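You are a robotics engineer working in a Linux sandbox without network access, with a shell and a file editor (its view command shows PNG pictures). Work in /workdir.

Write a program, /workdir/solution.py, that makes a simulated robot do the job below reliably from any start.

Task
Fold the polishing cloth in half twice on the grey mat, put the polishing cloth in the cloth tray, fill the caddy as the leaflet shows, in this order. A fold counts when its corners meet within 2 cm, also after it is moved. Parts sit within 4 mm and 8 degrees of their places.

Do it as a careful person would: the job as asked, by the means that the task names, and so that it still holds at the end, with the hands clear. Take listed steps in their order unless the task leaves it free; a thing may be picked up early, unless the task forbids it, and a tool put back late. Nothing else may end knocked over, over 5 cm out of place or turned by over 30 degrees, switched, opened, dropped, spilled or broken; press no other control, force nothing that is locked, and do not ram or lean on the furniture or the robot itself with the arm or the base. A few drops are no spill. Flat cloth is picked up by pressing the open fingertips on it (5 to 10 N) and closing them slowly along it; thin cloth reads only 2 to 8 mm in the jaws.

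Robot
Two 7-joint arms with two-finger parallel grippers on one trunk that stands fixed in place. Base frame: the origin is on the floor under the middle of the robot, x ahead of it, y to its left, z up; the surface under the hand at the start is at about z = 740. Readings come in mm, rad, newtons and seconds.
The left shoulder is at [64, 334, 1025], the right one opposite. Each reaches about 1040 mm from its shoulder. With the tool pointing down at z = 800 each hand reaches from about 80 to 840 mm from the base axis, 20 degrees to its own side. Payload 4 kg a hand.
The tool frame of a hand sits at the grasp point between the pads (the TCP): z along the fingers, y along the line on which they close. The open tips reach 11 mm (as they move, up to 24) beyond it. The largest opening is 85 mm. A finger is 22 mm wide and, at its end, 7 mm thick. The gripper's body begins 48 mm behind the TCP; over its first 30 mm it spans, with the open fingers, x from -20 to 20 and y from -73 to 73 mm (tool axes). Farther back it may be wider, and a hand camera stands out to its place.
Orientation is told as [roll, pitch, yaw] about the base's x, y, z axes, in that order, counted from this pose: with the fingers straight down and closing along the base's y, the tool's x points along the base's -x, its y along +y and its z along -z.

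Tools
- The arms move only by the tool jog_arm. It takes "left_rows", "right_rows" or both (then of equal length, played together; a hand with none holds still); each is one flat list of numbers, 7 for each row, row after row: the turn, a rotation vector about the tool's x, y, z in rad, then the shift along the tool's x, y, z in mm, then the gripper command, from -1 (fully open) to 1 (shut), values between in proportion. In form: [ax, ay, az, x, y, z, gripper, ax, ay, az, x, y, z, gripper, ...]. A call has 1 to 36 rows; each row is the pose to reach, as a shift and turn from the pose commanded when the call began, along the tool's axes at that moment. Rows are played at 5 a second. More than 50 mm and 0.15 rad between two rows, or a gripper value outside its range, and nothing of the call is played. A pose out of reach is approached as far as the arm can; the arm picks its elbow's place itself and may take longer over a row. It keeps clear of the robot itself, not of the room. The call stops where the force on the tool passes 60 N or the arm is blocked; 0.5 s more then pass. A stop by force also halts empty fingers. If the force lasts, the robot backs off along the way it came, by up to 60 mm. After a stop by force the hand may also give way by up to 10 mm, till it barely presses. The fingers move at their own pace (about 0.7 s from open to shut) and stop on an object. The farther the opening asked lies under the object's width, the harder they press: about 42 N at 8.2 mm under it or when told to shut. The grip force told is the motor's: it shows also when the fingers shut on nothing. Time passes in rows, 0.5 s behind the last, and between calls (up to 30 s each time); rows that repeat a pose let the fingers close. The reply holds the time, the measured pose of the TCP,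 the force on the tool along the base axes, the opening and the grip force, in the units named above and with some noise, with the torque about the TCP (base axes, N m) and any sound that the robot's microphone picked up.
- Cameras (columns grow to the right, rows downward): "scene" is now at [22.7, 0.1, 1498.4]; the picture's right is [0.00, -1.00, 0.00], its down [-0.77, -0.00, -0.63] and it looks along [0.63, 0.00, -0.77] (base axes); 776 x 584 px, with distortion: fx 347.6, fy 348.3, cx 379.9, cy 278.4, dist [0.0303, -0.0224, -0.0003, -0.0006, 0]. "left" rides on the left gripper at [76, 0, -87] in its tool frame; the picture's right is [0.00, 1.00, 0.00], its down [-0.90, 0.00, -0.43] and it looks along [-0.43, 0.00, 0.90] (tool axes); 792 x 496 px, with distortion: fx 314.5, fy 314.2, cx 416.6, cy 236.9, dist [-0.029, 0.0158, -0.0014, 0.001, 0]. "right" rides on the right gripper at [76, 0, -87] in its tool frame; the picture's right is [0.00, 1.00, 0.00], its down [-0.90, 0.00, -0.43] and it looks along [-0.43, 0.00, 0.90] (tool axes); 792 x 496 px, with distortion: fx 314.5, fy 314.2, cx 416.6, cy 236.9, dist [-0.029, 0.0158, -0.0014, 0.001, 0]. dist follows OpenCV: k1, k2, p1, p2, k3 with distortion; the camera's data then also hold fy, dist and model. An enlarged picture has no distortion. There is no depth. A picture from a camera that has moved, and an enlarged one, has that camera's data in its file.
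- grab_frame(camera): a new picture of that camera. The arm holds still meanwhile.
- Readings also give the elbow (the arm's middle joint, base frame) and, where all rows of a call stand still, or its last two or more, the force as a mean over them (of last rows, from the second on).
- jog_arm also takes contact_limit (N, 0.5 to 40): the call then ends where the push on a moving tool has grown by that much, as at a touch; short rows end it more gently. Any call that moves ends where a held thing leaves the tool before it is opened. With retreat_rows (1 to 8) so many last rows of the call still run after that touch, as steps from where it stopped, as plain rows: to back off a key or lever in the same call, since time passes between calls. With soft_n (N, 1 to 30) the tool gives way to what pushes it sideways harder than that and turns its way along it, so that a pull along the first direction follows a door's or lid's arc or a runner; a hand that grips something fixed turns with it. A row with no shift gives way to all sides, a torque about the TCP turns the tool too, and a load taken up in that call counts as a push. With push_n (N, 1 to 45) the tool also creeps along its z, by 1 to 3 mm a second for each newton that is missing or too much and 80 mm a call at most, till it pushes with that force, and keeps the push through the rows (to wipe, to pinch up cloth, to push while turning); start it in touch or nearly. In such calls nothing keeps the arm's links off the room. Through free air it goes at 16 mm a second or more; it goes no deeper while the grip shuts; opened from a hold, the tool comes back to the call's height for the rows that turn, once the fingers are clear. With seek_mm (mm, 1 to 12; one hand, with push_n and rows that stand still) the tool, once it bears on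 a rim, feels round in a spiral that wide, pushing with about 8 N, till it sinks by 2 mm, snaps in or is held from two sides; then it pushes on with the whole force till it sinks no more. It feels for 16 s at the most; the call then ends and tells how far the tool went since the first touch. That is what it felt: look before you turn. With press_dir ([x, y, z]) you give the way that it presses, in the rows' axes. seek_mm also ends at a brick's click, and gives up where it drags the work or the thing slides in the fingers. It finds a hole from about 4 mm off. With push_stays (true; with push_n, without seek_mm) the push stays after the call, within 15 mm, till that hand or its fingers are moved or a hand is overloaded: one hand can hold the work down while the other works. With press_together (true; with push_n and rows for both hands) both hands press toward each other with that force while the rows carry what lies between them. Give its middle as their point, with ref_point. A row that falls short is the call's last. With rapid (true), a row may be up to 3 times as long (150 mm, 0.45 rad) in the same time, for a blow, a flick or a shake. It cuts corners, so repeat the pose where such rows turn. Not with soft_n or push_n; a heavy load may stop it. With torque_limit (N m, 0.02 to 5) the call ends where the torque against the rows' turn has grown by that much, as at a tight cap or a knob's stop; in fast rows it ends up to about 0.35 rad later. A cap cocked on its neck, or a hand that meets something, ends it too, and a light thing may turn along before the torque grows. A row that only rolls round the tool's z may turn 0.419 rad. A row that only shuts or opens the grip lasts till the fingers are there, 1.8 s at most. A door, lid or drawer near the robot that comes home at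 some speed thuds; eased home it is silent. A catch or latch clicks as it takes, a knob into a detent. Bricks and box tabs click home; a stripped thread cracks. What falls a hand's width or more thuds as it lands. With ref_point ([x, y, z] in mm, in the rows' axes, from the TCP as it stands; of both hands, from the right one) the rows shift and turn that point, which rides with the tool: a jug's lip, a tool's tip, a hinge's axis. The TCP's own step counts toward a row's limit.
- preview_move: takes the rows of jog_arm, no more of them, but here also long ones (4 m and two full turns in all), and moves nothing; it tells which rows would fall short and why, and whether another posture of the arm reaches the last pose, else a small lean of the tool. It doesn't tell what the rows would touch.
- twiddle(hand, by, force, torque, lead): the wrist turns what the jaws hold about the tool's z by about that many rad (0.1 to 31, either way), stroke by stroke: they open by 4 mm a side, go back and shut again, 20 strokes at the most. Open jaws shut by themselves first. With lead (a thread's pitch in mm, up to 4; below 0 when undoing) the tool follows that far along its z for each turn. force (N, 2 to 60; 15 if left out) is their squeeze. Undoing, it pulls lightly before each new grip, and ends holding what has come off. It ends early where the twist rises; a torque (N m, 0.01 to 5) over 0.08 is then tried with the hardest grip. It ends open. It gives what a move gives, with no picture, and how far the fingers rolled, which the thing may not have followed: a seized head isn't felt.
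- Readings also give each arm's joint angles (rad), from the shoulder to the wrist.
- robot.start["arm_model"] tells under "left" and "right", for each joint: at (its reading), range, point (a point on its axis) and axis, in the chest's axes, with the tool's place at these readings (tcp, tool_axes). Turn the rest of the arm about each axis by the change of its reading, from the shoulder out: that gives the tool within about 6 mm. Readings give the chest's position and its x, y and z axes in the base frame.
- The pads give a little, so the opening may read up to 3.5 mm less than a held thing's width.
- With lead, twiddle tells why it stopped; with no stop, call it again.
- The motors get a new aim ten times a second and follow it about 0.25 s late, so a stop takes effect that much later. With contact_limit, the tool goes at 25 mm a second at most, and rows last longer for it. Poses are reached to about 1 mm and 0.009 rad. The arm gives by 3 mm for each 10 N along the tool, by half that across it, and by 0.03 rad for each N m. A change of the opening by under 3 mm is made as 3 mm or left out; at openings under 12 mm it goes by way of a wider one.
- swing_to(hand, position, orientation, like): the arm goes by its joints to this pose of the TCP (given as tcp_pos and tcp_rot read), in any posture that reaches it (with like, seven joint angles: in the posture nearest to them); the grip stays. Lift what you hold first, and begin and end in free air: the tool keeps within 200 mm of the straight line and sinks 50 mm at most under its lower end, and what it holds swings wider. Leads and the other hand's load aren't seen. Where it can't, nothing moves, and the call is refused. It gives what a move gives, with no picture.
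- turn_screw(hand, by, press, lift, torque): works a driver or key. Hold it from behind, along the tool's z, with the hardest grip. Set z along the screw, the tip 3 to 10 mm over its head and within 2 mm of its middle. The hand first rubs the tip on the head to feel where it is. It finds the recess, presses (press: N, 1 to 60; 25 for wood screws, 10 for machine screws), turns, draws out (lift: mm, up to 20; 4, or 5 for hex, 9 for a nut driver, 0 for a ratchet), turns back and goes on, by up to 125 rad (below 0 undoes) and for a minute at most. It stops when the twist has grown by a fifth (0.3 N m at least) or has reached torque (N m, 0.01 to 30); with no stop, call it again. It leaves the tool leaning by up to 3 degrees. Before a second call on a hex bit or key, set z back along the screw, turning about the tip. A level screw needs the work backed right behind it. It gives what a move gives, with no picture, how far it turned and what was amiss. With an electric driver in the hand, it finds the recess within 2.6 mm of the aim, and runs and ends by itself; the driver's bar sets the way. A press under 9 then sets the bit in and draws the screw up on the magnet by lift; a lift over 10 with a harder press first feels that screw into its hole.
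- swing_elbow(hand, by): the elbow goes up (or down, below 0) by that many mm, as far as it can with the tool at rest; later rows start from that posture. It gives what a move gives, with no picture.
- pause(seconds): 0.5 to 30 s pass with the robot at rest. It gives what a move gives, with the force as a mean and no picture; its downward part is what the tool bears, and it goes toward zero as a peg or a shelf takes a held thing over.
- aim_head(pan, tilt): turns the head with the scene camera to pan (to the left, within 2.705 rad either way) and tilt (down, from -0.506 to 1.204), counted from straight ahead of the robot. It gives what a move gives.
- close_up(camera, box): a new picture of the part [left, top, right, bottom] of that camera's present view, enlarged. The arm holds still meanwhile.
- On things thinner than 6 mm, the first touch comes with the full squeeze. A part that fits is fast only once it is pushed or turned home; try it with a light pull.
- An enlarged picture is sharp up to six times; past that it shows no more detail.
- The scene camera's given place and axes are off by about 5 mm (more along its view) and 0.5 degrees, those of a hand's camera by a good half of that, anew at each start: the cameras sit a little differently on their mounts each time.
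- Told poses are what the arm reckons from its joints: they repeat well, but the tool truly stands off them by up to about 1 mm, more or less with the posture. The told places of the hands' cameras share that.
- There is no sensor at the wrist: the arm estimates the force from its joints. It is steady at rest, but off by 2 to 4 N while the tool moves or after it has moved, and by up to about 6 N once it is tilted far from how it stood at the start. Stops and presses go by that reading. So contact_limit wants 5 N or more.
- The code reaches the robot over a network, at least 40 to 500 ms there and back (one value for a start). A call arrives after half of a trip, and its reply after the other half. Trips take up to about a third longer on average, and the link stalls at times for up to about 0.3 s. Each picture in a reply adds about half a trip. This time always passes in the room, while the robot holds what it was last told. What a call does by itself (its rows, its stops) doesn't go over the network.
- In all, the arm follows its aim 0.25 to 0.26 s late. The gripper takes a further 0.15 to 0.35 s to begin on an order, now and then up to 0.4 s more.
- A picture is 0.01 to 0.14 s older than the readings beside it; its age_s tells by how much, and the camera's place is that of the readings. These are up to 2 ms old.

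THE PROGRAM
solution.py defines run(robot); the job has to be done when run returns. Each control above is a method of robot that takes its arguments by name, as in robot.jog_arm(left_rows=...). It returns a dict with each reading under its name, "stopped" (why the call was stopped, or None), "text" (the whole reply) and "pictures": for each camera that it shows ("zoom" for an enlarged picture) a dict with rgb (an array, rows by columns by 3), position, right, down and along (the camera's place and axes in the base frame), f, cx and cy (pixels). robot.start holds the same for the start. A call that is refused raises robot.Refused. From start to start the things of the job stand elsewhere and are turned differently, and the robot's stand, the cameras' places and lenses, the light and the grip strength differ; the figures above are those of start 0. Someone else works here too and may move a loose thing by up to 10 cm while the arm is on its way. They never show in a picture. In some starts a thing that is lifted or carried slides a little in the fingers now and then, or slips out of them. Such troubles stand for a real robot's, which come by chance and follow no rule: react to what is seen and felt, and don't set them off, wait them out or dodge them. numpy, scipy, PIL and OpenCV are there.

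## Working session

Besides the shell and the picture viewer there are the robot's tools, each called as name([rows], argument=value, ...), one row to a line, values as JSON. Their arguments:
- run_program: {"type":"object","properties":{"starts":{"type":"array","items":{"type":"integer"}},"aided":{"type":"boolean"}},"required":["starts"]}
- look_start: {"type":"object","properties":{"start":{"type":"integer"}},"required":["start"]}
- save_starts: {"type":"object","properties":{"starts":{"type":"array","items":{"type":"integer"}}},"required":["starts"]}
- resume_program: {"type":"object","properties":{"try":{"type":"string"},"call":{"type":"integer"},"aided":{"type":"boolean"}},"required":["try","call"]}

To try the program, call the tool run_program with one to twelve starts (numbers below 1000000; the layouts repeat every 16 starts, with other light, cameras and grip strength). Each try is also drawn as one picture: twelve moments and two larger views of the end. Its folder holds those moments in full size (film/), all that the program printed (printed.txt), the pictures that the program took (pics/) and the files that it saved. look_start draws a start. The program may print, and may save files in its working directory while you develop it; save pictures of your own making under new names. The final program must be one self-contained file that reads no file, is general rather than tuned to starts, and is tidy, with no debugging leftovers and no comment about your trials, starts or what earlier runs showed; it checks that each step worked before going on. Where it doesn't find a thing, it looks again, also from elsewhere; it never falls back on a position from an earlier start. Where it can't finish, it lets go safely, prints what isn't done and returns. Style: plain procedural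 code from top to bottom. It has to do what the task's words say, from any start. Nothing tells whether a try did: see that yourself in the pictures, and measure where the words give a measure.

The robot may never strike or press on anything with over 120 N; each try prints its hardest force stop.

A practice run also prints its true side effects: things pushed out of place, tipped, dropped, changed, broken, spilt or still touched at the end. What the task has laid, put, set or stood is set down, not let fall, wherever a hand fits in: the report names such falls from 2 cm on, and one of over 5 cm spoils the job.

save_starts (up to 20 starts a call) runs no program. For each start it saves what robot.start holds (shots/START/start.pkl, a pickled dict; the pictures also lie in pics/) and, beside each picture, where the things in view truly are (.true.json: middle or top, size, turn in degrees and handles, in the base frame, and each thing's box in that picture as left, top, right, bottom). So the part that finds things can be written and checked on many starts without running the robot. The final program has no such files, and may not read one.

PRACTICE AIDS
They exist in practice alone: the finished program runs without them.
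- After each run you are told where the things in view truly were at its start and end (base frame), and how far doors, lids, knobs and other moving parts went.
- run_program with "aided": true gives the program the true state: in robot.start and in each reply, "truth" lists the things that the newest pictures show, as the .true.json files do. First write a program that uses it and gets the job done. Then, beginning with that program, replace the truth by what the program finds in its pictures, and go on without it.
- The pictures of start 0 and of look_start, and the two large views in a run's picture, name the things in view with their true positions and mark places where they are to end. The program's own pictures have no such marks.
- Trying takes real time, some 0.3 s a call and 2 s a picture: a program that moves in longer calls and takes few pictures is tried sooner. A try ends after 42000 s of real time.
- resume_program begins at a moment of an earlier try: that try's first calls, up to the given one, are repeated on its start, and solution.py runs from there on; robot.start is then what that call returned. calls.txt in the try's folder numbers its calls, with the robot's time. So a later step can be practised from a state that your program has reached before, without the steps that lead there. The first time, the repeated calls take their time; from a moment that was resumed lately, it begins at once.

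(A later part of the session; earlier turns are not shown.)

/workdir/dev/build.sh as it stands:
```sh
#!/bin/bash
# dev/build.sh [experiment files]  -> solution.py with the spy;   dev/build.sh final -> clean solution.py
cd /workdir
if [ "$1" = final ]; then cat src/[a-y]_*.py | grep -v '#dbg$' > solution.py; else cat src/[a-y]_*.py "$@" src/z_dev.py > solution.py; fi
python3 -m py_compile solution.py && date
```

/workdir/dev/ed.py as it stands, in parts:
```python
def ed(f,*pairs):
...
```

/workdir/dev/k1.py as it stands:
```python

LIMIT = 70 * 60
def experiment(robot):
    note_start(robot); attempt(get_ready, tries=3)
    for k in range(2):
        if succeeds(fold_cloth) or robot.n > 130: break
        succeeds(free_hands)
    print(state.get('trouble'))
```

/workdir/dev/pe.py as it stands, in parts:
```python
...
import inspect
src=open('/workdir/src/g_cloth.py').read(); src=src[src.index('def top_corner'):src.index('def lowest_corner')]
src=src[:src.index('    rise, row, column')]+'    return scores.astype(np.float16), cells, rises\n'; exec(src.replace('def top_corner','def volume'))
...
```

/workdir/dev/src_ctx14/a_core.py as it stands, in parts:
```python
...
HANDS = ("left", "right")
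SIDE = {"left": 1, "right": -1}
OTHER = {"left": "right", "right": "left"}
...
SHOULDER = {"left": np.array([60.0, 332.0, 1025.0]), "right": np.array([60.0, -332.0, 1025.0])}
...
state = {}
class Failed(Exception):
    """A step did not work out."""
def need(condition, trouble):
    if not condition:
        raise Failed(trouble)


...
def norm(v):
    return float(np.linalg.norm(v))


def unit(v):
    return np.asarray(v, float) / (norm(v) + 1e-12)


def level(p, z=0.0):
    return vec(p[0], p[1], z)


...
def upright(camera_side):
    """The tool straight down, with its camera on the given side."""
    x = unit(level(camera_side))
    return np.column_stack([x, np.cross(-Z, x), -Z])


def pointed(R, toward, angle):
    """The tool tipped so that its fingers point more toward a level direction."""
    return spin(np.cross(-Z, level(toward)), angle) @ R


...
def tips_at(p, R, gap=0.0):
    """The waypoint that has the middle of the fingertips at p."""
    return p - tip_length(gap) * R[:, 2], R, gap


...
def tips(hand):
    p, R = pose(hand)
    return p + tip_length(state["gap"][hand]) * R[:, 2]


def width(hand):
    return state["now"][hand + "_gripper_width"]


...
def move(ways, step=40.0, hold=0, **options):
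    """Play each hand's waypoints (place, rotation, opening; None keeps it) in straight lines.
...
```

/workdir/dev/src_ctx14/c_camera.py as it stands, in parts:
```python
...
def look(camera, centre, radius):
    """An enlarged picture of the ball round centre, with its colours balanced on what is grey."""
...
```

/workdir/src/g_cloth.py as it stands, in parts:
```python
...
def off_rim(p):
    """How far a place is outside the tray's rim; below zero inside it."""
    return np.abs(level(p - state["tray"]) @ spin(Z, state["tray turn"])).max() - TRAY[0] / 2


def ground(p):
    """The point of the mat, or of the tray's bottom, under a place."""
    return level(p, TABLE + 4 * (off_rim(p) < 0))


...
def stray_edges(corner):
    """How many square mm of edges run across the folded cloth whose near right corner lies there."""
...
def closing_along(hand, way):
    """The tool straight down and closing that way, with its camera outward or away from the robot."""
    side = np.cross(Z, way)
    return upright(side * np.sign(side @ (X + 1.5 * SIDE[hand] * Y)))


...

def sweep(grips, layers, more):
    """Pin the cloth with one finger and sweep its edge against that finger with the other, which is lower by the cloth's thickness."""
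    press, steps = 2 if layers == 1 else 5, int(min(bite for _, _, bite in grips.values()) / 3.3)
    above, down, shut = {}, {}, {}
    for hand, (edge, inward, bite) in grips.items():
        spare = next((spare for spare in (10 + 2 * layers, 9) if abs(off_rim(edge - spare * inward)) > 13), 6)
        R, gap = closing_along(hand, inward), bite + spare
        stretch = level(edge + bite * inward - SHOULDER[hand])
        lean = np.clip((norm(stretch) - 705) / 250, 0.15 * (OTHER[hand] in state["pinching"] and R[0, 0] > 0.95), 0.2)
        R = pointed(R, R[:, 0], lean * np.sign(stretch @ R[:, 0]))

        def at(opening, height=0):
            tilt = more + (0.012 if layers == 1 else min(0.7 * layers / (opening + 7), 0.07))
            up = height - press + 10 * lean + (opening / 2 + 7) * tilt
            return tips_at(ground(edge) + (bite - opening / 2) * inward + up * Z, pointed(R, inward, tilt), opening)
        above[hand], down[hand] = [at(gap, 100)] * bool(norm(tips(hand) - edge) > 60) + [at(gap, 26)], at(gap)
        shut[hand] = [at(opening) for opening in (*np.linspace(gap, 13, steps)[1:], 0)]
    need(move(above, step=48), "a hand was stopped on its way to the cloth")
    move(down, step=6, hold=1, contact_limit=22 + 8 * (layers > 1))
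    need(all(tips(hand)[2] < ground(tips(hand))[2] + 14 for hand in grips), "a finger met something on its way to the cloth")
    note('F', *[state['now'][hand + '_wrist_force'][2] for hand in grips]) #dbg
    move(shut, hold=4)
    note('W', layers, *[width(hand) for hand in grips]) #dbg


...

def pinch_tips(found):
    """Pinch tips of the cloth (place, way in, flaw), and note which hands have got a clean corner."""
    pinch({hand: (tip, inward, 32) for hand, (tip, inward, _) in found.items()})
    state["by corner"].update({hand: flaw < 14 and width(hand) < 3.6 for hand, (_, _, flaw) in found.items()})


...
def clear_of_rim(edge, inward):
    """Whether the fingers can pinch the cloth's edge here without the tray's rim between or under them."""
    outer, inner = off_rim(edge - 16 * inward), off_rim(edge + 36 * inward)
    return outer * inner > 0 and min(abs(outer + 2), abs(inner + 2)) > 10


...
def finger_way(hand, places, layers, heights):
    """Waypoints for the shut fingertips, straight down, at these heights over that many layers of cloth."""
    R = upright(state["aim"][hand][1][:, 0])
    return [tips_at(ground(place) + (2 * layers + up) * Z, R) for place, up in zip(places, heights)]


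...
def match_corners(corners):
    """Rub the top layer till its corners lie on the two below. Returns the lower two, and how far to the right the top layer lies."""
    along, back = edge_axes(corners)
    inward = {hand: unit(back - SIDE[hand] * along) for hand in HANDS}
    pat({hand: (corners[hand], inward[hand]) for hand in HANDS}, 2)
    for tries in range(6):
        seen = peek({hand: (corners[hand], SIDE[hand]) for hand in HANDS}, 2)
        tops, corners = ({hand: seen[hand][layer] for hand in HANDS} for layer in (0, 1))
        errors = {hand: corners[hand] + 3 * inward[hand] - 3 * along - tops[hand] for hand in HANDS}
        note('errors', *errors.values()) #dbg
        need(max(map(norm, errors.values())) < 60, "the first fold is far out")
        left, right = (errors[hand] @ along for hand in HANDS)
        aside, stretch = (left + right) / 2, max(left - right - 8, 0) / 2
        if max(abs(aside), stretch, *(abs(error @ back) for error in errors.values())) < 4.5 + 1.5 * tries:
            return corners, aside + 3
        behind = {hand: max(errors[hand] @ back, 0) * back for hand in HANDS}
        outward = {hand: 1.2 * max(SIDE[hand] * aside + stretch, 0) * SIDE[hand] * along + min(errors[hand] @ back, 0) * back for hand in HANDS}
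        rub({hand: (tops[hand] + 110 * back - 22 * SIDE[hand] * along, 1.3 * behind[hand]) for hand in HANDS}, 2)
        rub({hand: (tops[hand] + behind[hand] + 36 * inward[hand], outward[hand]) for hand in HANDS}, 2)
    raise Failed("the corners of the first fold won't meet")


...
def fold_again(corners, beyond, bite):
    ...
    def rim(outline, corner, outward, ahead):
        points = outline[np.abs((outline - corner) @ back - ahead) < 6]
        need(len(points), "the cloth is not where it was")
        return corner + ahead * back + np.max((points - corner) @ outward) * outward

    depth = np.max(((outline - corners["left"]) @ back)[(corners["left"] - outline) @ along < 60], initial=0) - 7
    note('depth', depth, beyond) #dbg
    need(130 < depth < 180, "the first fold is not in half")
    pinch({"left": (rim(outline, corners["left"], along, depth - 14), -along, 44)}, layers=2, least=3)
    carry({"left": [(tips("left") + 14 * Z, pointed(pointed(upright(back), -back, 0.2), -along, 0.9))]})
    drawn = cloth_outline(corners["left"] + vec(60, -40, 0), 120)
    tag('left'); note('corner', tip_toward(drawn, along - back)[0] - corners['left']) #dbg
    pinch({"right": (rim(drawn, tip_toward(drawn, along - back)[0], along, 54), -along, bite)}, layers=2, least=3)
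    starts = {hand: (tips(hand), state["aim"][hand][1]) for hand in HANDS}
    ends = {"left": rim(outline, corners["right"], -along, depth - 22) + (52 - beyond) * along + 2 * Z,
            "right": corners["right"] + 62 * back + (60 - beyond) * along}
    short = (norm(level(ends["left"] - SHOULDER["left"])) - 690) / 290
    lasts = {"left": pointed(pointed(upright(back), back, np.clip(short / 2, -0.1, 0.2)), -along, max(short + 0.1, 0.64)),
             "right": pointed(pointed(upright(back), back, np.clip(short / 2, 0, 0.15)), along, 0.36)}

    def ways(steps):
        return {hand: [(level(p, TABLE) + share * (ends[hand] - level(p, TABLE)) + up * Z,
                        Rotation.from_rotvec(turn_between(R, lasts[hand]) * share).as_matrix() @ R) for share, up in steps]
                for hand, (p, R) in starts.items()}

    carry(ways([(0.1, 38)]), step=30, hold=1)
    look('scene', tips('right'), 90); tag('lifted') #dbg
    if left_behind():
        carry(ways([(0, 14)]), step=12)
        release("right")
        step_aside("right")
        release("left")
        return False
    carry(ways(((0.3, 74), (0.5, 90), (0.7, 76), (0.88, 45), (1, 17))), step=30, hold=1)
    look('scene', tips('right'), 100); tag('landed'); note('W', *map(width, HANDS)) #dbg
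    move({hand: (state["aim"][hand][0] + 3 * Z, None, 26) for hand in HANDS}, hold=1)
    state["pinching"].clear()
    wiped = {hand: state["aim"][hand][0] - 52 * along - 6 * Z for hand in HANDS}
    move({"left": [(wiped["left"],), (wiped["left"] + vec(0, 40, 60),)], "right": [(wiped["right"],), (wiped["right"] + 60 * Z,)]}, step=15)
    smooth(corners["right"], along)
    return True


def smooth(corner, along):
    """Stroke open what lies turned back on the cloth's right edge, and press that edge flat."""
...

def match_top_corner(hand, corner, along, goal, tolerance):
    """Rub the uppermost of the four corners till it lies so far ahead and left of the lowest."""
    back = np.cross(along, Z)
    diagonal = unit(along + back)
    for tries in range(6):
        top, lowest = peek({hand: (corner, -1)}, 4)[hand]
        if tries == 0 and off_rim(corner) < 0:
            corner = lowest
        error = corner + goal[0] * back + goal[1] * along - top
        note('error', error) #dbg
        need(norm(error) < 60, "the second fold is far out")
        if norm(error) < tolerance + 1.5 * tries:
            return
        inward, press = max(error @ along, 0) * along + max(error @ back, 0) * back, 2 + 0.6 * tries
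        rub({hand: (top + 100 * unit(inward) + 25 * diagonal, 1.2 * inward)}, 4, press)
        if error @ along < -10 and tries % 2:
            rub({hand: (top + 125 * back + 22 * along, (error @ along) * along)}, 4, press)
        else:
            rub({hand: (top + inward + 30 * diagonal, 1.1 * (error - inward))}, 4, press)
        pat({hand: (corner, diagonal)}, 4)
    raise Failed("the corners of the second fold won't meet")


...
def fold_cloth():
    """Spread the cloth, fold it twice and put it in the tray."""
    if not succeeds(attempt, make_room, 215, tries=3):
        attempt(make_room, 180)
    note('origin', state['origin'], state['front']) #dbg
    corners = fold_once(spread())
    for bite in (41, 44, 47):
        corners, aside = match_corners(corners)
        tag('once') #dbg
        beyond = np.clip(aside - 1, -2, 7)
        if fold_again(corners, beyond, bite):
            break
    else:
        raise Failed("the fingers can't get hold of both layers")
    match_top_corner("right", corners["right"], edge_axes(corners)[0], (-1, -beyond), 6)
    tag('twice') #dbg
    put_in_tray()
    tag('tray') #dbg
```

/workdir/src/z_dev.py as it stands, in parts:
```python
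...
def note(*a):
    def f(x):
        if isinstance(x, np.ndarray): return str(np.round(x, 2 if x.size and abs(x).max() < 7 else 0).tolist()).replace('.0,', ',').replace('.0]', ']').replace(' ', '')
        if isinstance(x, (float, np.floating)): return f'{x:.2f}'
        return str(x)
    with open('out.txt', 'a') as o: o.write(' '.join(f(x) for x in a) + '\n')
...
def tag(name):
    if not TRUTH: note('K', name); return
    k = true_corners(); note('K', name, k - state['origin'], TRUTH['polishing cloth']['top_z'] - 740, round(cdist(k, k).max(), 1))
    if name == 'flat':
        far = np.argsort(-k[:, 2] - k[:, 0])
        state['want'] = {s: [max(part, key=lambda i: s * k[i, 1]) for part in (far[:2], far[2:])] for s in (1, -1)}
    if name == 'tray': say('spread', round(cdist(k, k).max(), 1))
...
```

```bash
cd /workdir; python3 - <<'EOF'
exec(open('/workdir/dev/ed.py').read())
ed('g_cloth.py',
("def sweep(grips, layers, more):", "def pinch_tips(found):"),
'''def sweep(grips, layers, drop):
    """Pin the cloth with one finger and slowly sweep its edge against that finger with the other, which is lower by that drop.

    The drop has to be less than the cloth's thickness, or the pinning finger bears no load and the lowest layer slides under it.
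    """
    press, steps = 2 if layers == 1 else 5, int(min(bite for _, _, bite in grips.values()) / 3.3)
    above, down, shut = {}, {}, {}
    for hand, (edge, inward, bite) in grips.items():
        spare = next((spare for spare in (10 + 2 * layers, 9) if abs(off_rim(edge - spare * inward)) > 13), 6)
        R, gap = closing_along(hand, inward), bite + spare
        stretch = level(edge + bite * inward - SHOULDER[hand])
        lean = np.clip((norm(stretch) - 705) / 250, 0.15 * (OTHER[hand] in state["pinching"] and R[0, 0] > 0.95), 0.2)
        R = pointed(R, R[:, 0], lean * np.sign(stretch @ R[:, 0]))

        def at(opening, height=0):
            tilt = min(drop / (opening + 7), 0.035 * min(layers, 2))
            up = height - press + 10 * lean + (opening / 2 + 7) * tilt
            return tips_at(ground(edge) + (bite - opening / 2) * inward + up * Z, pointed(R, inward, tilt), opening)
        above[hand], down[hand] = [at(gap, 100)] * bool(norm(tips(hand) - edge) > 60) + [at(gap, 26)], at(gap)
        shut[hand] = [at(opening) for opening in (*np.linspace(gap, 13, steps)[1:], 0)]
    need(move(above, step=48), "a hand was stopped on its way to the cloth")
    move(down, step=6, hold=1, contact_limit=22 + 8 * (layers > 1))
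    need(all(tips(hand)[2] < ground(tips(hand))[2] + 14 for hand in grips), "a finger met something on its way to the cloth")
    note('F', *[state['now'][hand + '_wrist_force'][2] for hand in grips]) #dbg
    move(shut, hold=3)
    note('W', layers, *[width(hand) for hand in grips]) #dbg


def pinch(grips, layers=1, least=1.35):
    """Take hold of the cloth; a grip is a point of its edge, the way into it and how far in to pin it.

    A hand that gets too little tries again farther in.
    """
    need(layers > 1 or all(clear_of_rim(edge, inward) for edge, inward, _ in grips.values()), "the cloth lies against the tray")
    for more, least in ((0, least), (0.6, least), (1.2, 0.9)):
        sweep(grips, layers, 0.68 * layers + more * (layers == 1))
        state["pinching"].update({hand: bite for hand, (_, _, bite) in grips.items() if width(hand) >= least})
        grips = {hand: (edge, inward, bite + 6) for hand, (edge, inward, bite) in grips.items() if hand not in state["pinching"]}
        if not grips:
            return
        move({hand: [(state["aim"][hand][0] + 3 * Z, None, 24), (state["aim"][hand][0] + 20 * Z,)] for hand in grips}, step=10)
    raise Failed("the fingers can't get hold of the cloth")


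def pinch_tips(found):''' ,
"""        tops, corners = ({hand: seen[hand][layer] for hand in HANDS} for layer in (0, 1))
""",
"""        for hand, (_, outermost) in seen.items():
            if tries and min((outermost - corners[hand]) @ way for way in (back, -SIDE[hand] * along)) < -9:
                seen[hand] = outermost, corners[hand]
        tops, corners = ({hand: seen[hand][layer] for hand in HANDS} for layer in (0, 1))
""",
"62 * back + (60 - beyond) * along", "60 * back + (64 - beyond) * along",
"layers=2, least=3)\n    carry", "layers=2, least=3.1)\n    carry",
"layers=2, least=3)\n    starts", "layers=2, least=3.1)\n    starts",
"""    look('scene', tips('right'), 90); tag('lifted') #dbg
""", "",
"""    look('scene', tips('right'), 100); tag('landed'); note('W', *map(width, HANDS)) #dbg
""", """    note('W', *map(width, HANDS)) #dbg
""",
("    smooth(corners[\"right\"], along)\n", "def match_top_corner("),
'''    stray_edges(corners["right"]); tag('wiped') #dbg
    for most in (100, 300):
        iron(corners["right"], along)
        if stray_edges(corners["right"]) < most:
            return True
    raise Failed("a layer of the cloth flipped over")


def iron(corner, along):
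    """Hold the folded cloth down with the left hand and stroke its right edge open and flat with the right."""
    back = np.cross(along, Z)
    pin, R = corner + 38 * back + 128 * along, pointed(upright(back), -along, 0.55)
    ways = {"left": [tips_at(pin + up * Z, R) for up in (110, 30)],
            "right": [tips_at(corner + 50 * back + 30 * along + up * Z, upright(back)) for up in (90, 50)]}
    need(move(ways, step=48) and move({"left": tips_at(pin + 4 * Z, R)}, step=8), "a hand was stopped on its way to the cloth")
    for ahead in (55, 135, 18):
        end = corner + ahead * back
        stroke = finger_way("right", end + np.outer((66, 66, 66, 4, 4), unit(pin - end)), 4, (40, 20, -2, -2, 30))
        need(move({"right": stroke[:2]}) and move({"right": stroke[2:]}, step=10), "a hand was stopped as it stroked the cloth")
    move({"left": tips_at(pin + 50 * Z, R)}, step=15)


def match_top_corner(''',
"for bite in (41, 44, 47):", "for bite in (44, 47, 50):")
EOF
cat dev/ed.py; sed -n '/^def fold_again/,/^def match_top/p' src/g_cloth.py; grep -n "def pinch_tips\|def match_top_corner" src/g_cloth.py
```

```text
def ed(f,*pairs):
    p='/workdir/src/'+f; s=open(p).read()
    for a,b in zip(pairs[::2],pairs[1::2]):
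        if isinstance(a,tuple):
            i=s.index(a[0]); j=s.index(a[1],i) if a[1] else len(s); s=s[:i]+b+s[j:]
        else:
            assert a in s, (f,a); s=s.replace(a,b)
    open(p,'w').write(s)
def fold_again(corners, beyond, bite):
    """Take the left end of the doubled cloth with both hands and turn it over onto the right end, like a page, or that far beyond.

    Returns whether the hands had both layers; if not, they have put the end back.
    """
    along, back = edge_axes(corners)
    step_aside(*HANDS)
    outline = cloth_outline(spot(80, 0), 200)

    def rim(outline, corner, outward, ahead):
        points = outline[np.abs((outline - corner) @ back - ahead) < 6]
        need(len(points), "the cloth is not where it was")
        return corner + ahead * back + np.max((points - corner) @ outward) * outward

    depth = np.max(((outline - corners["left"]) @ back)[(corners["left"] - outline) @ along < 60], initial=0) - 7
    note('depth', depth, beyond) #dbg
    need(130 < depth < 180, "the first fold is not in half")
    pinch({"left": (rim(outline, corners["left"], along, depth - 14), -along, 44)}, layers=2, least=3.1)
    carry({"left": [(tips("left") + 14 * Z, pointed(pointed(upright(back), -back, 0.2), -along, 0.9))]})
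    drawn = cloth_outline(corners["left"] + vec(60, -40, 0), 120)
    tag('left'); note('corner', tip_toward(drawn, along - back)[0] - corners['left']) #dbg
    pinch({"right": (rim(drawn, tip_toward(drawn, along - back)[0], along, 54), -along, bite)}, layers=2, least=3.1)
    starts = {hand: (tips(hand), state["aim"][hand][1]) for hand in HANDS}
    ends = {"left": rim(outline, corners["right"], -along, depth - 22) + (52 - beyond) * along + 2 * Z,
            "right": corners["right"] + 60 * back + (64 - beyond) * along}
    short = (norm(level(ends["left"] - SHOULDER["left"])) - 690) / 290
    lasts = {"left": pointed(pointed(upright(back), back, np.clip(short / 2, -0.1, 0.2)), -along, max(short + 0.1, 0.64)),
             "right": pointed(pointed(upright(back), back, np.clip(short / 2, 0, 0.15)), along, 0.36)}

    def ways(steps):
        return {hand: [(level(p, TABLE) + share * (ends[hand] - level(p, TABLE)) + up * Z,
                        Rotation.from_rotvec(turn_between(R, lasts[hand]) * share).as_matrix() @ R) for share, up in steps]
                for hand, (p, R) in starts.items()}

    carry(ways([(0.1, 38)]), step=30, hold=1)
    if left_behind():
        carry(ways([(0, 14)]), step=12)
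        release("right")
        step_aside("right")
        release("left")
        return False
    carry(ways(((0.3, 74), (0.5, 90), (0.7, 76), (0.88, 45), (1, 17))), step=30, hold=1)
    note('W', *map(width, HANDS)) #dbg
    move({hand: (state["aim"][hand][0] + 3 * Z, None, 26) for hand in HANDS}, hold=1)
    state["pinching"].clear()
    wiped = {hand: state["aim"][hand][0] - 52 * along - 6 * Z for hand in HANDS}
    move({"left": [(wiped["left"],), (wiped["left"] + vec(0, 40, 60),)], "right": [(wiped["right"],), (wiped["right"] + 60 * Z,)]}, step=15)
    stray_edges(corners["right"]); tag('wiped') #dbg
    for most in (100, 300):
        iron(corners["right"], along)
        if stray_edges(corners["right"]) < most:
            return True
    raise Failed("a layer of the cloth flipped over")


def iron(corner, along):
    """Hold the folded cloth down with the left hand and stroke its right edge open and flat with the right."""
    back = np.cross(along, Z)
    pin, R = corner + 38 * back + 128 * along, pointed(upright(back), -along, 0.55)
    ways = {"left": [tips_at(pin + up * Z, R) for up in (110, 30)],
            "right": [tips_at(corner + 50 * back + 30 * along + up * Z, upright(back)) for up in (90, 50)]}
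    need(move(ways, step=48) and move({"left": tips_at(pin + 4 * Z, R)}, step=8), "a hand was stopped on its way to the cloth")
    for ahead in (55, 135, 18):
        end = corner + ahead * back
        stroke = finger_way("right", end + np.outer((66, 66, 66, 4, 4), unit(pin - end)), 4, (40, 20, -2, -2, 30))
        need(move({"right": stroke[:2]}) and move({"right": stroke[2:]}, step=10), "a hand was stopped as it stroked the cloth")
    move({"left": tips_at(pin + 50 * Z, R)}, step=15)


def match_top_corner(def match_top_corner(hand, corner, along, goal, tolerance):
284:def pinch_tips(found):def pinch_tips(found):
688:def match_top_corner(def match_top_corner(hand, corner, along, goal, tolerance):
```

```bash
cd /workdir; sed -i 's/def pinch_tips(found):def pinch_tips(found):/def pinch_tips(found):/; s/def match_top_corner(def match_top_corner(/def match_top_corner(/' src/g_cloth.py; dev/build.sh dev/k1.py; python3 dev/undef.py; rm -rf dev/src_ctx17; cp -r src dev/src_ctx17
```

```text
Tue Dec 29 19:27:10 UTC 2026
unused {'sys', 'experiment', 'LIMIT', 'snap', 'variant', 'run', 'LOG'}
longest 260 lines 1987
```

run_program(starts=[1392,1393,1395,1397,1398,1400,1402,1403,1404,1405,1406,1407], aided=true)

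```text
start 1392: the program ran to its end; ended at 343 s after 180 calls; force stops 0; side effects: none; picture: runs/064_start1392/film.png
truly, at the start (base frame, mm): polishing cloth middle [626.0, -17.0, 757.0], its own corners [[721.0, -24.0, 747.0], [672.0, -97.0, 741.0], [537.0, -4.0, 741.0], [664.0, 80.0, 741.0]], 26% lying open; grey mat top [748.0, -35.0, 740.0], turned -90.0 degrees; tray top [618.0, 300.0, 744.0], turned -90.0 degrees; four-hole caddy middle [623.0, -223.0, 754.0], turned 147.0 degrees; cleaner bottle middle [902.0, -445.0, 796.0], turned 73.0 degrees; dust blower middle [618.0, -462.0, 804.0], turned 132.0 degrees; swab tube middle [542.0, -399.0, 782.0], turned 159.0 degrees; lens brush middle [465.0, -322.0, 748.0], turned 77.0 degrees
truly, at the end (base frame, mm): polishing cloth middle [614.0, 304.0, 748.0], its own corners [[539.0, 229.0, 752.0], [541.0, 235.0, 750.0], [543.0, 231.0, 745.0], [539.0, 232.0, 764.0]], 27% lying open; grey mat top [748.0, -35.0, 740.0], turned -90.0 degrees; tray top [618.0, 300.0, 744.0], turned -90.0 degrees; four-hole caddy middle [681.0, -242.0, 754.0], turned 147.0 degrees; cleaner bottle middle [902.0, -445.0, 796.0], turned 73.0 degrees; dust blower middle [618.0, -462.0, 804.0], turned 132.0 degrees; swab tube middle [542.0, -399.0, 782.0], turned 159.0 degrees; lens brush middle [465.0, -322.0, 748.0], turned 77.0 degrees; cloth tray middle [618.0, 300.0, 751.0], turned -90.0 degrees; scrap tray middle [688.0, 530.0, 754.0], turned -90.0 degrees; game controller middle [624.0, 735.0, 751.0], turned -90.0 degrees; controller faceplate middle [648.0, 735.0, 761.0], turned -90.0 degrees
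spread 19.4
None

start 1393: the program ran to its end; ended at 443 s after 252 calls; force stops 0; side effects: none; picture: runs/064_start1393/film.png
truly, at the start (base frame, mm): polishing cloth middle [484.0, -39.0, 759.0], its own corners [[577.0, -45.0, 747.0], [541.0, -118.0, 747.0], [396.0, -44.0, 741.0], [453.0, 78.0, 741.0]], 27% lying open; grey mat top [648.0, -35.0, 740.0], turned -90.0 degrees; tray top [518.0, 300.0, 744.0], turned -90.0 degrees; four-hole caddy middle [572.0, -216.0, 754.0], turned -157.0 degrees; cleaner bottle middle [709.0, -330.0, 796.0], turned 71.0 degrees; dust blower middle [333.0, -321.0, 804.0], turned 41.0 degrees; swab tube middle [501.0, -363.0, 782.0], turned 31.0 degrees; lens brush middle [415.0, -286.0, 748.0], turned 94.0 degrees; cloth tray middle [518.0, 300.0, 751.0], turned -90.0 degrees
truly, at the end (base frame, mm): polishing cloth middle [510.0, 294.0, 749.0], its own corners [[414.0, 227.0, 746.0], [470.0, 236.0, 746.0], [463.0, 226.0, 745.0], [456.0, 273.0, 752.0]], 29% lying open; grey mat top [648.0, -35.0, 740.0], turned -90.0 degrees; tray top [518.0, 300.0, 744.0], turned -90.0 degrees; four-hole caddy middle [574.0, -326.0, 754.0], turned -157.0 degrees; cleaner bottle middle [709.0, -330.0, 796.0], turned 71.0 degrees; dust blower middle [333.0, -321.0, 804.0], turned 41.0 degrees; swab tube middle [501.0, -363.0, 782.0], turned 31.0 degrees; lens brush middle [382.0, -252.0, 748.0], turned 0.0 degrees; cloth tray middle [518.0, 300.0, 751.0], turned -90.0 degrees; scrap tray middle [588.0, 530.0, 754.0], turned -90.0 degrees; controller faceplate middle [548.0, 735.0, 761.0], turned -90.0 degrees; game controller middle [524.0, 735.0, 751.0], turned -90.0 degrees
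the cloth has come unfolded

start 1395: the program ran to its end; ended at 442 s after 218 calls; force stops 0; side effects: none; picture: runs/064_start1395/film.png
truly, at the start (base frame, mm): polishing cloth middle [644.0, -39.0, 760.0], its own corners [[731.0, -46.0, 746.0], [662.0, -112.0, 741.0], [558.0, -4.0, 741.0], [709.0, 45.0, 743.0]], 24% lying open; grey mat top [748.0, -35.0, 740.0], turned -90.0 degrees; tray top [618.0, 300.0, 744.0], turned -90.0 degrees; four-hole caddy middle [678.0, -294.0, 754.0], turned -92.0 degrees; cleaner bottle middle [596.0, -136.0, 796.0], turned -25.0 degrees; dust blower middle [868.0, -440.0, 804.0], turned 87.0 degrees; swab tube middle [712.0, -376.0, 782.0], turned -160.0 degrees; lens brush middle [493.0, -279.0, 748.0], turned 68.0 degrees; cloth tray middle [618.0, 300.0, 751.0], turned -90.0 degrees; caddy leaflet middle [904.0, -101.0, 873.0], turned -88.0 degrees
truly, at the end (base frame, mm): polishing cloth middle [613.0, 300.0, 749.0], its own corners [[542.0, 229.0, 745.0], [583.0, 283.0, 749.0], [538.0, 227.0, 763.0], [544.0, 230.0, 753.0]], 26% lying open; grey mat top [748.0, -35.0, 740.0], turned -90.0 degrees; tray top [618.0, 300.0, 744.0], turned -90.0 degrees; four-hole caddy middle [678.0, -294.0, 754.0], turned -92.0 degrees; cleaner bottle middle [545.0, -374.0, 796.0], turned -24.0 degrees; dust blower middle [868.0, -440.0, 804.0], turned 87.0 degrees; swab tube middle [712.0, -376.0, 782.0], turned -160.0 degrees; lens brush middle [483.0, -253.0, 748.0], turned 0.0 degrees; cloth tray middle [618.0, 300.0, 751.0], turned -90.0 degrees; scrap tray middle [688.0, 530.0, 754.0], turned -90.0 degrees; game controller middle [624.0, 735.0, 751.0], turned -90.0 degrees; controller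 faceplate middle [648.0, 735.0, 761.0], turned -90.0 degrees
spread 73.2
None

start 1397: the program ran to its end; ended at 465 s after 224 calls; force stops 0; side effects: none; picture: runs/064_start1397/film.png
truly, at the start (base frame, mm): polishing cloth middle [625.0, -4.0, 758.0], its own corners [[704.0, 17.0, 750.0], [672.0, -60.0, 741.0], [512.0, -16.0, 741.0], [623.0, 120.0, 741.0]], 24% lying open; grey mat top [748.0, -35.0, 740.0], turned -90.0 degrees; tray top [618.0, 300.0, 744.0], turned -90.0 degrees; four-hole caddy middle [684.0, -239.0, 754.0], turned -132.0 degrees; cleaner bottle middle [594.0, -427.0, 796.0], turned -114.0 degrees; dust blower middle [781.0, -407.0, 804.0], turned -48.0 degrees; swab tube middle [467.0, -383.0, 782.0], turned 51.0 degrees; lens brush middle [528.0, -268.0, 748.0], turned 121.0 degrees; cloth tray middle [618.0, 300.0, 751.0], turned -90.0 degrees
truly, at the end (base frame, mm): polishing cloth middle [506.0, -181.0, 747.0], its own corners [[453.0, -252.0, 741.0], [446.0, -228.0, 741.0], [424.0, -208.0, 741.0], [475.0, -264.0, 777.0]], 23% lying open; grey mat top [748.0, -35.0, 740.0], turned -90.0 degrees; tray top [618.0, 300.0, 744.0], turned -90.0 degrees; four-hole caddy middle [686.0, -306.0, 754.0], turned -132.0 degrees; cleaner bottle middle [594.0, -427.0, 796.0], turned -114.0 degrees; dust blower middle [781.0, -407.0, 804.0], turned -48.0 degrees; swab tube middle [467.0, -383.0, 782.0], turned 51.0 degrees; lens brush middle [485.0, -259.0, 748.0], turned 76.0 degrees; cloth tray middle [618.0, 300.0, 751.0], turned -90.0 degrees; scrap tray middle [688.0, 530.0, 754.0], turned -90.0 degrees
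the corners of the second fold won't meet

start 1398: the program ran to its end; ended at 312 s after 166 calls; force stops 0; side effects: none; picture: runs/064_start1398/film.png
truly, at the start (base frame, mm): polishing cloth middle [527.0, -50.0, 759.0], its own corners [[617.0, -13.0, 744.0], [589.0, -94.0, 741.0], [423.0, -75.0, 741.0], [511.0, 58.0, 742.0]], 27% lying open; grey mat top [648.0, -35.0, 740.0], turned -90.0 degrees; tray top [518.0, 300.0, 744.0], turned -90.0 degrees; four-hole caddy middle [543.0, -305.0, 754.0], turned -98.0 degrees; cleaner bottle middle [731.0, -424.0, 796.0], turned 19.0 degrees; dust blower middle [376.0, -82.0, 804.0], turned -70.0 degrees; swab tube middle [631.0, -100.0, 782.0], turned -140.0 degrees; lens brush middle [364.0, -304.0, 748.0], turned 113.0 degrees; caddy leaflet middle [838.0, -124.0, 873.0], turned -102.0 degrees; cloth tray middle [518.0, 300.0, 751.0], turned -90.0 degrees
truly, at the end (base frame, mm): polishing cloth middle [454.0, -19.0, 743.0], its own corners [[370.0, 126.0, 745.0], [427.0, -179.0, 750.0], [375.0, -173.0, 750.0], [369.0, 139.0, 741.0]], 53% lying open; grey mat top [648.0, -35.0, 740.0], turned -90.0 degrees; tray top [518.0, 300.0, 744.0], turned -90.0 degrees; four-hole caddy middle [543.0, -305.0, 754.0], turned -98.0 degrees; cleaner bottle middle [731.0, -424.0, 796.0], turned 19.0 degrees; dust blower middle [463.0, -414.0, 804.0], turned -131.0 degrees; swab tube middle [686.0, -376.0, 782.0], turned -137.0 degrees; lens brush middle [364.0, -304.0, 748.0], turned 113.0 degrees; cloth tray middle [518.0, 300.0, 751.0], turned -90.0 degrees; caddy leaflet middle [838.0, -124.0, 873.0], turned -102.0 degrees
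the corners of the first fold won't meet

start 1400: the program ran to its end; ended at 444 s after 254 calls; force stops 0; side effects: none; picture: runs/064_start1400/film.png
truly, at the start (base frame, mm): polishing cloth middle [412.0, -35.0, 760.0], its own corners [[500.0, -40.0, 747.0], [452.0, -116.0, 741.0], [325.0, -32.0, 741.0], [425.0, 73.0, 741.0]], 24% lying open; grey mat top [598.0, -85.0, 740.0], turned -90.0 degrees; tray top [468.0, 250.0, 744.0], turned -90.0 degrees; four-hole caddy middle [412.0, -268.0, 754.0], turned 171.0 degrees; cleaner bottle middle [476.0, -525.0, 796.0], turned -143.0 degrees; dust blower middle [633.0, -353.0, 804.0], turned -52.0 degrees; swab tube middle [603.0, -209.0, 782.0], turned 22.0 degrees; lens brush middle [318.0, -409.0, 748.0], turned 84.0 degrees; cloth tray middle [468.0, 250.0, 751.0], turned -90.0 degrees
truly, at the end (base frame, mm): polishing cloth middle [473.0, 236.0, 750.0], its own corners [[414.0, 132.0, 765.0], [417.0, 172.0, 747.0], [410.0, 166.0, 745.0], [415.0, 189.0, 776.0]], 28% lying open; grey mat top [598.0, -85.0, 740.0], turned -90.0 degrees; tray top [468.0, 250.0, 744.0], turned -90.0 degrees; four-hole caddy middle [414.0, -388.0, 754.0], turned 172.0 degrees; cleaner bottle middle [476.0, -525.0, 796.0], turned -143.0 degrees; dust blower middle [613.0, -363.0, 804.0], turned -52.0 degrees; swab tube middle [515.0, -346.0, 782.0], turned 23.0 degrees; lens brush middle [318.0, -409.0, 748.0], turned 84.0 degrees; cloth tray middle [468.0, 250.0, 751.0], turned -90.0 degrees; scrap tray middle [538.0, 480.0, 754.0], turned -90.0 degrees; caddy leaflet middle [789.0, -287.0, 873.0], turned -89.0 degrees
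the second fold is far out

start 1402: the program ran to its end; ended at 307 s after 179 calls; force stops 0; side effects: none; picture: runs/064_start1402/film.png
truly, at the start (base frame, mm): polishing cloth middle [512.0, 8.0, 758.0], its own corners [[602.0, 45.0, 748.0], [571.0, -37.0, 741.0], [412.0, -29.0, 741.0], [503.0, 107.0, 745.0]], 27% lying open; grey mat top [698.0, -35.0, 740.0], turned -90.0 degrees; tray top [568.0, 300.0, 744.0], turned -90.0 degrees; four-hole caddy middle [621.0, -320.0, 754.0], turned -100.0 degrees; cleaner bottle middle [534.0, -412.0, 796.0], turned 64.0 degrees; dust blower middle [741.0, -466.0, 804.0], turned -146.0 degrees; swab tube middle [559.0, -151.0, 782.0], turned 5.0 degrees; lens brush middle [467.0, -383.0, 748.0], turned 84.0 degrees; cloth tray middle [568.0, 300.0, 751.0], turned -90.0 degrees
truly, at the end (base frame, mm): polishing cloth middle [563.0, 301.0, 748.0], its own corners [[476.0, 233.0, 746.0], [495.0, 231.0, 751.0], [499.0, 231.0, 745.0], [489.0, 243.0, 773.0]], 28% lying open; grey mat top [698.0, -35.0, 740.0], turned -90.0 degrees; tray top [568.0, 300.0, 744.0], turned -90.0 degrees; four-hole caddy middle [621.0, -320.0, 754.0], turned -100.0 degrees; cleaner bottle middle [534.0, -412.0, 796.0], turned 64.0 degrees; dust blower middle [741.0, -466.0, 804.0], turned -146.0 degrees; swab tube middle [393.0, -295.0, 782.0], turned 5.0 degrees; lens brush middle [467.0, -383.0, 748.0], turned 84.0 degrees; cloth tray middle [568.0, 300.0, 751.0], turned -90.0 degrees; scrap tray middle [638.0, 530.0, 754.0], turned -90.0 degrees; game controller middle [574.0, 735.0, 751.0], turned -90.0 degrees
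spread 32.1
None

start 1403: the program ran to its end; ended at 329 s after 175 calls; force stops 0; side effects: none; picture: runs/064_start1403/film.png
truly, at the start (base frame, mm): polishing cloth middle [580.0, -143.0, 759.0], its own corners [[667.0, -138.0, 748.0], [622.0, -205.0, 741.0], [493.0, -136.0, 741.0], [590.0, -27.0, 741.0]], 23% lying open; grey mat top [748.0, -85.0, 740.0], turned -90.0 degrees; tray top [618.0, 250.0, 744.0], turned -90.0 degrees; four-hole caddy middle [676.0, -361.0, 754.0], turned 83.0 degrees; cleaner bottle middle [447.0, -476.0, 796.0], turned 16.0 degrees; dust blower middle [660.0, -467.0, 804.0], turned 33.0 degrees; swab tube middle [569.0, -499.0, 782.0], turned -175.0 degrees; lens brush middle [504.0, -390.0, 748.0], turned 84.0 degrees; cloth tray middle [618.0, 250.0, 751.0], turned -90.0 degrees
truly, at the end (base frame, mm): polishing cloth middle [612.0, 253.0, 748.0], its own corners [[529.0, 181.0, 757.0], [543.0, 177.0, 750.0], [544.0, 181.0, 745.0], [527.0, 190.0, 757.0]], 28% lying open; grey mat top [748.0, -85.0, 740.0], turned -90.0 degrees; tray top [618.0, 250.0, 744.0], turned -90.0 degrees; four-hole caddy middle [676.0, -361.0, 754.0], turned 83.0 degrees; cleaner bottle middle [447.0, -476.0, 796.0], turned 16.0 degrees; dust blower middle [660.0, -467.0, 804.0], turned 33.0 degrees; swab tube middle [569.0, -499.0, 782.0], turned -175.0 degrees; lens brush middle [504.0, -390.0, 748.0], turned 84.0 degrees; cloth tray middle [618.0, 250.0, 751.0], turned -90.0 degrees; scrap tray middle [688.0, 480.0, 754.0], turned -90.0 degrees; game controller middle [624.0, 685.0, 751.0], turned -90.0 degrees; controller faceplate middle [648.0, 685.0, 761.0], turned -90.0 degrees
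spread 22.7
None

start 1404: the program ran to its end; ended at 346 s after 160 calls; force stops 0; side effects: none; picture: runs/064_start1404/film.png
truly, at the start (base frame, mm): polishing cloth middle [531.0, -3.0, 763.0], its own corners [[602.0, 21.0, 757.0], [569.0, -65.0, 741.0], [445.0, 12.0, 741.0], [533.0, 108.0, 743.0]], 22% lying open; grey mat top [748.0, -35.0, 740.0], turned -90.0 degrees; tray top [618.0, 300.0, 744.0], turned -90.0 degrees; four-hole caddy middle [708.0, -204.0, 754.0], turned 126.0 degrees; cleaner bottle middle [813.0, -341.0, 796.0], turned -93.0 degrees; dust blower middle [644.0, -396.0, 804.0], turned -154.0 degrees; swab tube middle [471.0, -452.0, 782.0], turned -99.0 degrees; lens brush middle [529.0, -400.0, 748.0], turned 105.0 degrees; cloth tray middle [618.0, 300.0, 751.0], turned -90.0 degrees
truly, at the end (base frame, mm): polishing cloth middle [614.0, 299.0, 748.0], its own corners [[549.0, 208.0, 757.0], [558.0, 221.0, 745.0], [546.0, 230.0, 745.0], [548.0, 224.0, 761.0]], 26% lying open; grey mat top [748.0, -35.0, 740.0], turned -90.0 degrees; tray top [618.0, 300.0, 744.0], turned -90.0 degrees; four-hole caddy middle [708.0, -204.0, 754.0], turned 126.0 degrees; cleaner bottle middle [813.0, -341.0, 796.0], turned -93.0 degrees; dust blower middle [644.0, -396.0, 804.0], turned -154.0 degrees; swab tube middle [471.0, -452.0, 782.0], turned -99.0 degrees; lens brush middle [529.0, -400.0, 748.0], turned 105.0 degrees; cloth tray middle [618.0, 300.0, 751.0], turned -90.0 degrees; scrap tray middle [688.0, 530.0, 754.0], turned -90.0 degrees; game controller middle [624.0, 735.0, 751.0], turned -90.0 degrees; controller faceplate middle [648.0, 735.0, 761.0], turned -90.0 degrees
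spread 25.2
None

start 1405: the program ran to its end; ended at 357 s after 215 calls; force stops 0; side effects: none; picture: runs/064_start1405/film.png
truly, at the start (base frame, mm): polishing cloth middle [519.0, -161.0, 759.0], its own corners [[606.0, -150.0, 752.0], [581.0, -222.0, 742.0], [439.0, -176.0, 741.0], [517.0, -57.0, 742.0]], 24% lying open; grey mat top [698.0, -135.0, 740.0], turned -90.0 degrees; tray top [568.0, 200.0, 744.0], turned -90.0 degrees; four-hole caddy middle [618.0, -433.0, 754.0], turned -78.0 degrees; cleaner bottle middle [652.0, -546.0, 796.0], turned 134.0 degrees; dust blower middle [486.0, -547.0, 804.0], turned -171.0 degrees; swab tube middle [551.0, -285.0, 782.0], turned -48.0 degrees; lens brush middle [405.0, -412.0, 748.0], turned 71.0 degrees; cloth tray middle [568.0, 200.0, 751.0], turned -90.0 degrees
truly, at the end (base frame, mm): polishing cloth middle [576.0, 185.0, 750.0], its own corners [[522.0, 85.0, 769.0], [506.0, 113.0, 751.0], [506.0, 112.0, 745.0], [525.0, 125.0, 757.0]], 27% lying open; grey mat top [698.0, -135.0, 740.0], turned -90.0 degrees; tray top [568.0, 200.0, 744.0], turned -90.0 degrees; four-hole caddy middle [618.0, -433.0, 754.0], turned -78.0 degrees; cleaner bottle middle [652.0, -546.0, 796.0], turned 134.0 degrees; dust blower middle [486.0, -547.0, 804.0], turned -171.0 degrees; swab tube middle [475.0, -395.0, 782.0], turned -48.0 degrees; lens brush middle [405.0, -412.0, 748.0], turned 71.0 degrees; cloth tray middle [568.0, 200.0, 751.0], turned -90.0 degrees; scrap tray middle [638.0, 430.0, 754.0], turned -90.0 degrees; game controller middle [574.0, 635.0, 751.0], turned -90.0 degrees; controller faceplate middle [598.0, 635.0, 761.0], turned -90.0 degrees; new thumb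 stick middle [595.0, 658.0, 766.0], turned -90.0 degrees
spread 41.9
None

start 1406: the program ran to its end; ended at 505 s after 203 calls; force stops 0; side effects: none; picture: runs/064_start1406/film.png
truly, at the start (base frame, mm): polishing cloth middle [563.0, -33.0, 759.0], its own corners [[649.0, -15.0, 743.0], [618.0, -108.0, 742.0], [484.0, -33.0, 741.0], [527.0, 87.0, 741.0]], 28% lying open; grey mat top [698.0, -85.0, 740.0], turned -90.0 degrees; tray top [568.0, 250.0, 744.0], turned -90.0 degrees; four-hole caddy middle [666.0, -343.0, 754.0], turned 112.0 degrees; cleaner bottle middle [579.0, -508.0, 796.0], turned 113.0 degrees; dust blower middle [503.0, -362.0, 804.0], turned 32.0 degrees; swab tube middle [458.0, -501.0, 782.0], turned 83.0 degrees; lens brush middle [427.0, -301.0, 748.0], turned 107.0 degrees; cloth tray middle [568.0, 250.0, 751.0], turned -90.0 degrees
truly, at the end (base frame, mm): polishing cloth middle [566.0, 249.0, 749.0], its own corners [[492.0, 183.0, 761.0], [498.0, 174.0, 751.0], [490.0, 177.0, 750.0], [490.0, 175.0, 745.0]], 25% lying open; grey mat top [698.0, -85.0, 740.0], turned -90.0 degrees; tray top [568.0, 250.0, 744.0], turned -90.0 degrees; four-hole caddy middle [666.0, -343.0, 754.0], turned 112.0 degrees; cleaner bottle middle [579.0, -508.0, 796.0], turned 113.0 degrees; dust blower middle [503.0, -362.0, 804.0], turned 32.0 degrees; swab tube middle [458.0, -501.0, 782.0], turned 83.0 degrees; lens brush middle [394.0, -366.0, 748.0], turned 90.0 degrees; cloth tray middle [568.0, 250.0, 751.0], turned -90.0 degrees; scrap tray middle [638.0, 480.0, 754.0], turned -90.0 degrees; game controller middle [574.0, 685.0, 751.0], turned -90.0 degrees; controller faceplate middle [598.0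, 685.0, 761.0], turned -90.0 degrees
spread 18.0
None

start 1407: the program ran to its end; ended at 452 s after 191 calls; force stops 0; side effects: none; picture: runs/064_start1407/film.png
truly, at the start (base frame, mm): polishing cloth middle [548.0, -62.0, 758.0], its own corners [[627.0, -19.0, 746.0], [628.0, -106.0, 741.0], [474.0, -89.0, 741.0], [516.0, 40.0, 743.0]], 24% lying open; grey mat top [698.0, -35.0, 740.0], turned -90.0 degrees; tray top [568.0, 300.0, 744.0], turned -90.0 degrees; four-hole caddy middle [602.0, -316.0, 754.0], turned -89.0 degrees; cleaner bottle middle [510.0, -247.0, 796.0], turned -87.0 degrees; dust blower middle [711.0, -158.0, 804.0], turned -52.0 degrees; swab tube middle [657.0, -406.0, 782.0], turned 143.0 degrees; lens brush middle [438.0, -262.0, 748.0], turned 96.0 degrees; cloth tray middle [568.0, 300.0, 751.0], turned -90.0 degrees
truly, at the end (base frame, mm): polishing cloth middle [559.0, 305.0, 748.0], its own corners [[479.0, 234.0, 754.0], [482.0, 237.0, 752.0], [482.0, 233.0, 745.0], [483.0, 241.0, 756.0]], 26% lying open; grey mat top [698.0, -35.0, 740.0], turned -90.0 degrees; tray top [568.0, 300.0, 744.0], turned -90.0 degrees; four-hole caddy middle [602.0, -316.0, 754.0], turned -89.0 degrees; cleaner bottle middle [393.0, -393.0, 796.0], turned -86.0 degrees; dust blower middle [552.0, -432.0, 804.0], turned -97.0 degrees; swab tube middle [657.0, -406.0, 782.0], turned 143.0 degrees; lens brush middle [429.0, -252.0, 748.0], turned 0.0 degrees; cloth tray middle [568.0, 300.0, 751.0], turned -90.0 degrees; scrap tray middle [638.0, 530.0, 754.0], turned -90.0 degrees; game controller middle [574.0, 735.0, 751.0], turned -90.0 degrees; controller faceplate middle [598.0, 735.0, 761.0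], turned -90.0 degrees
spread 13.6
None
```

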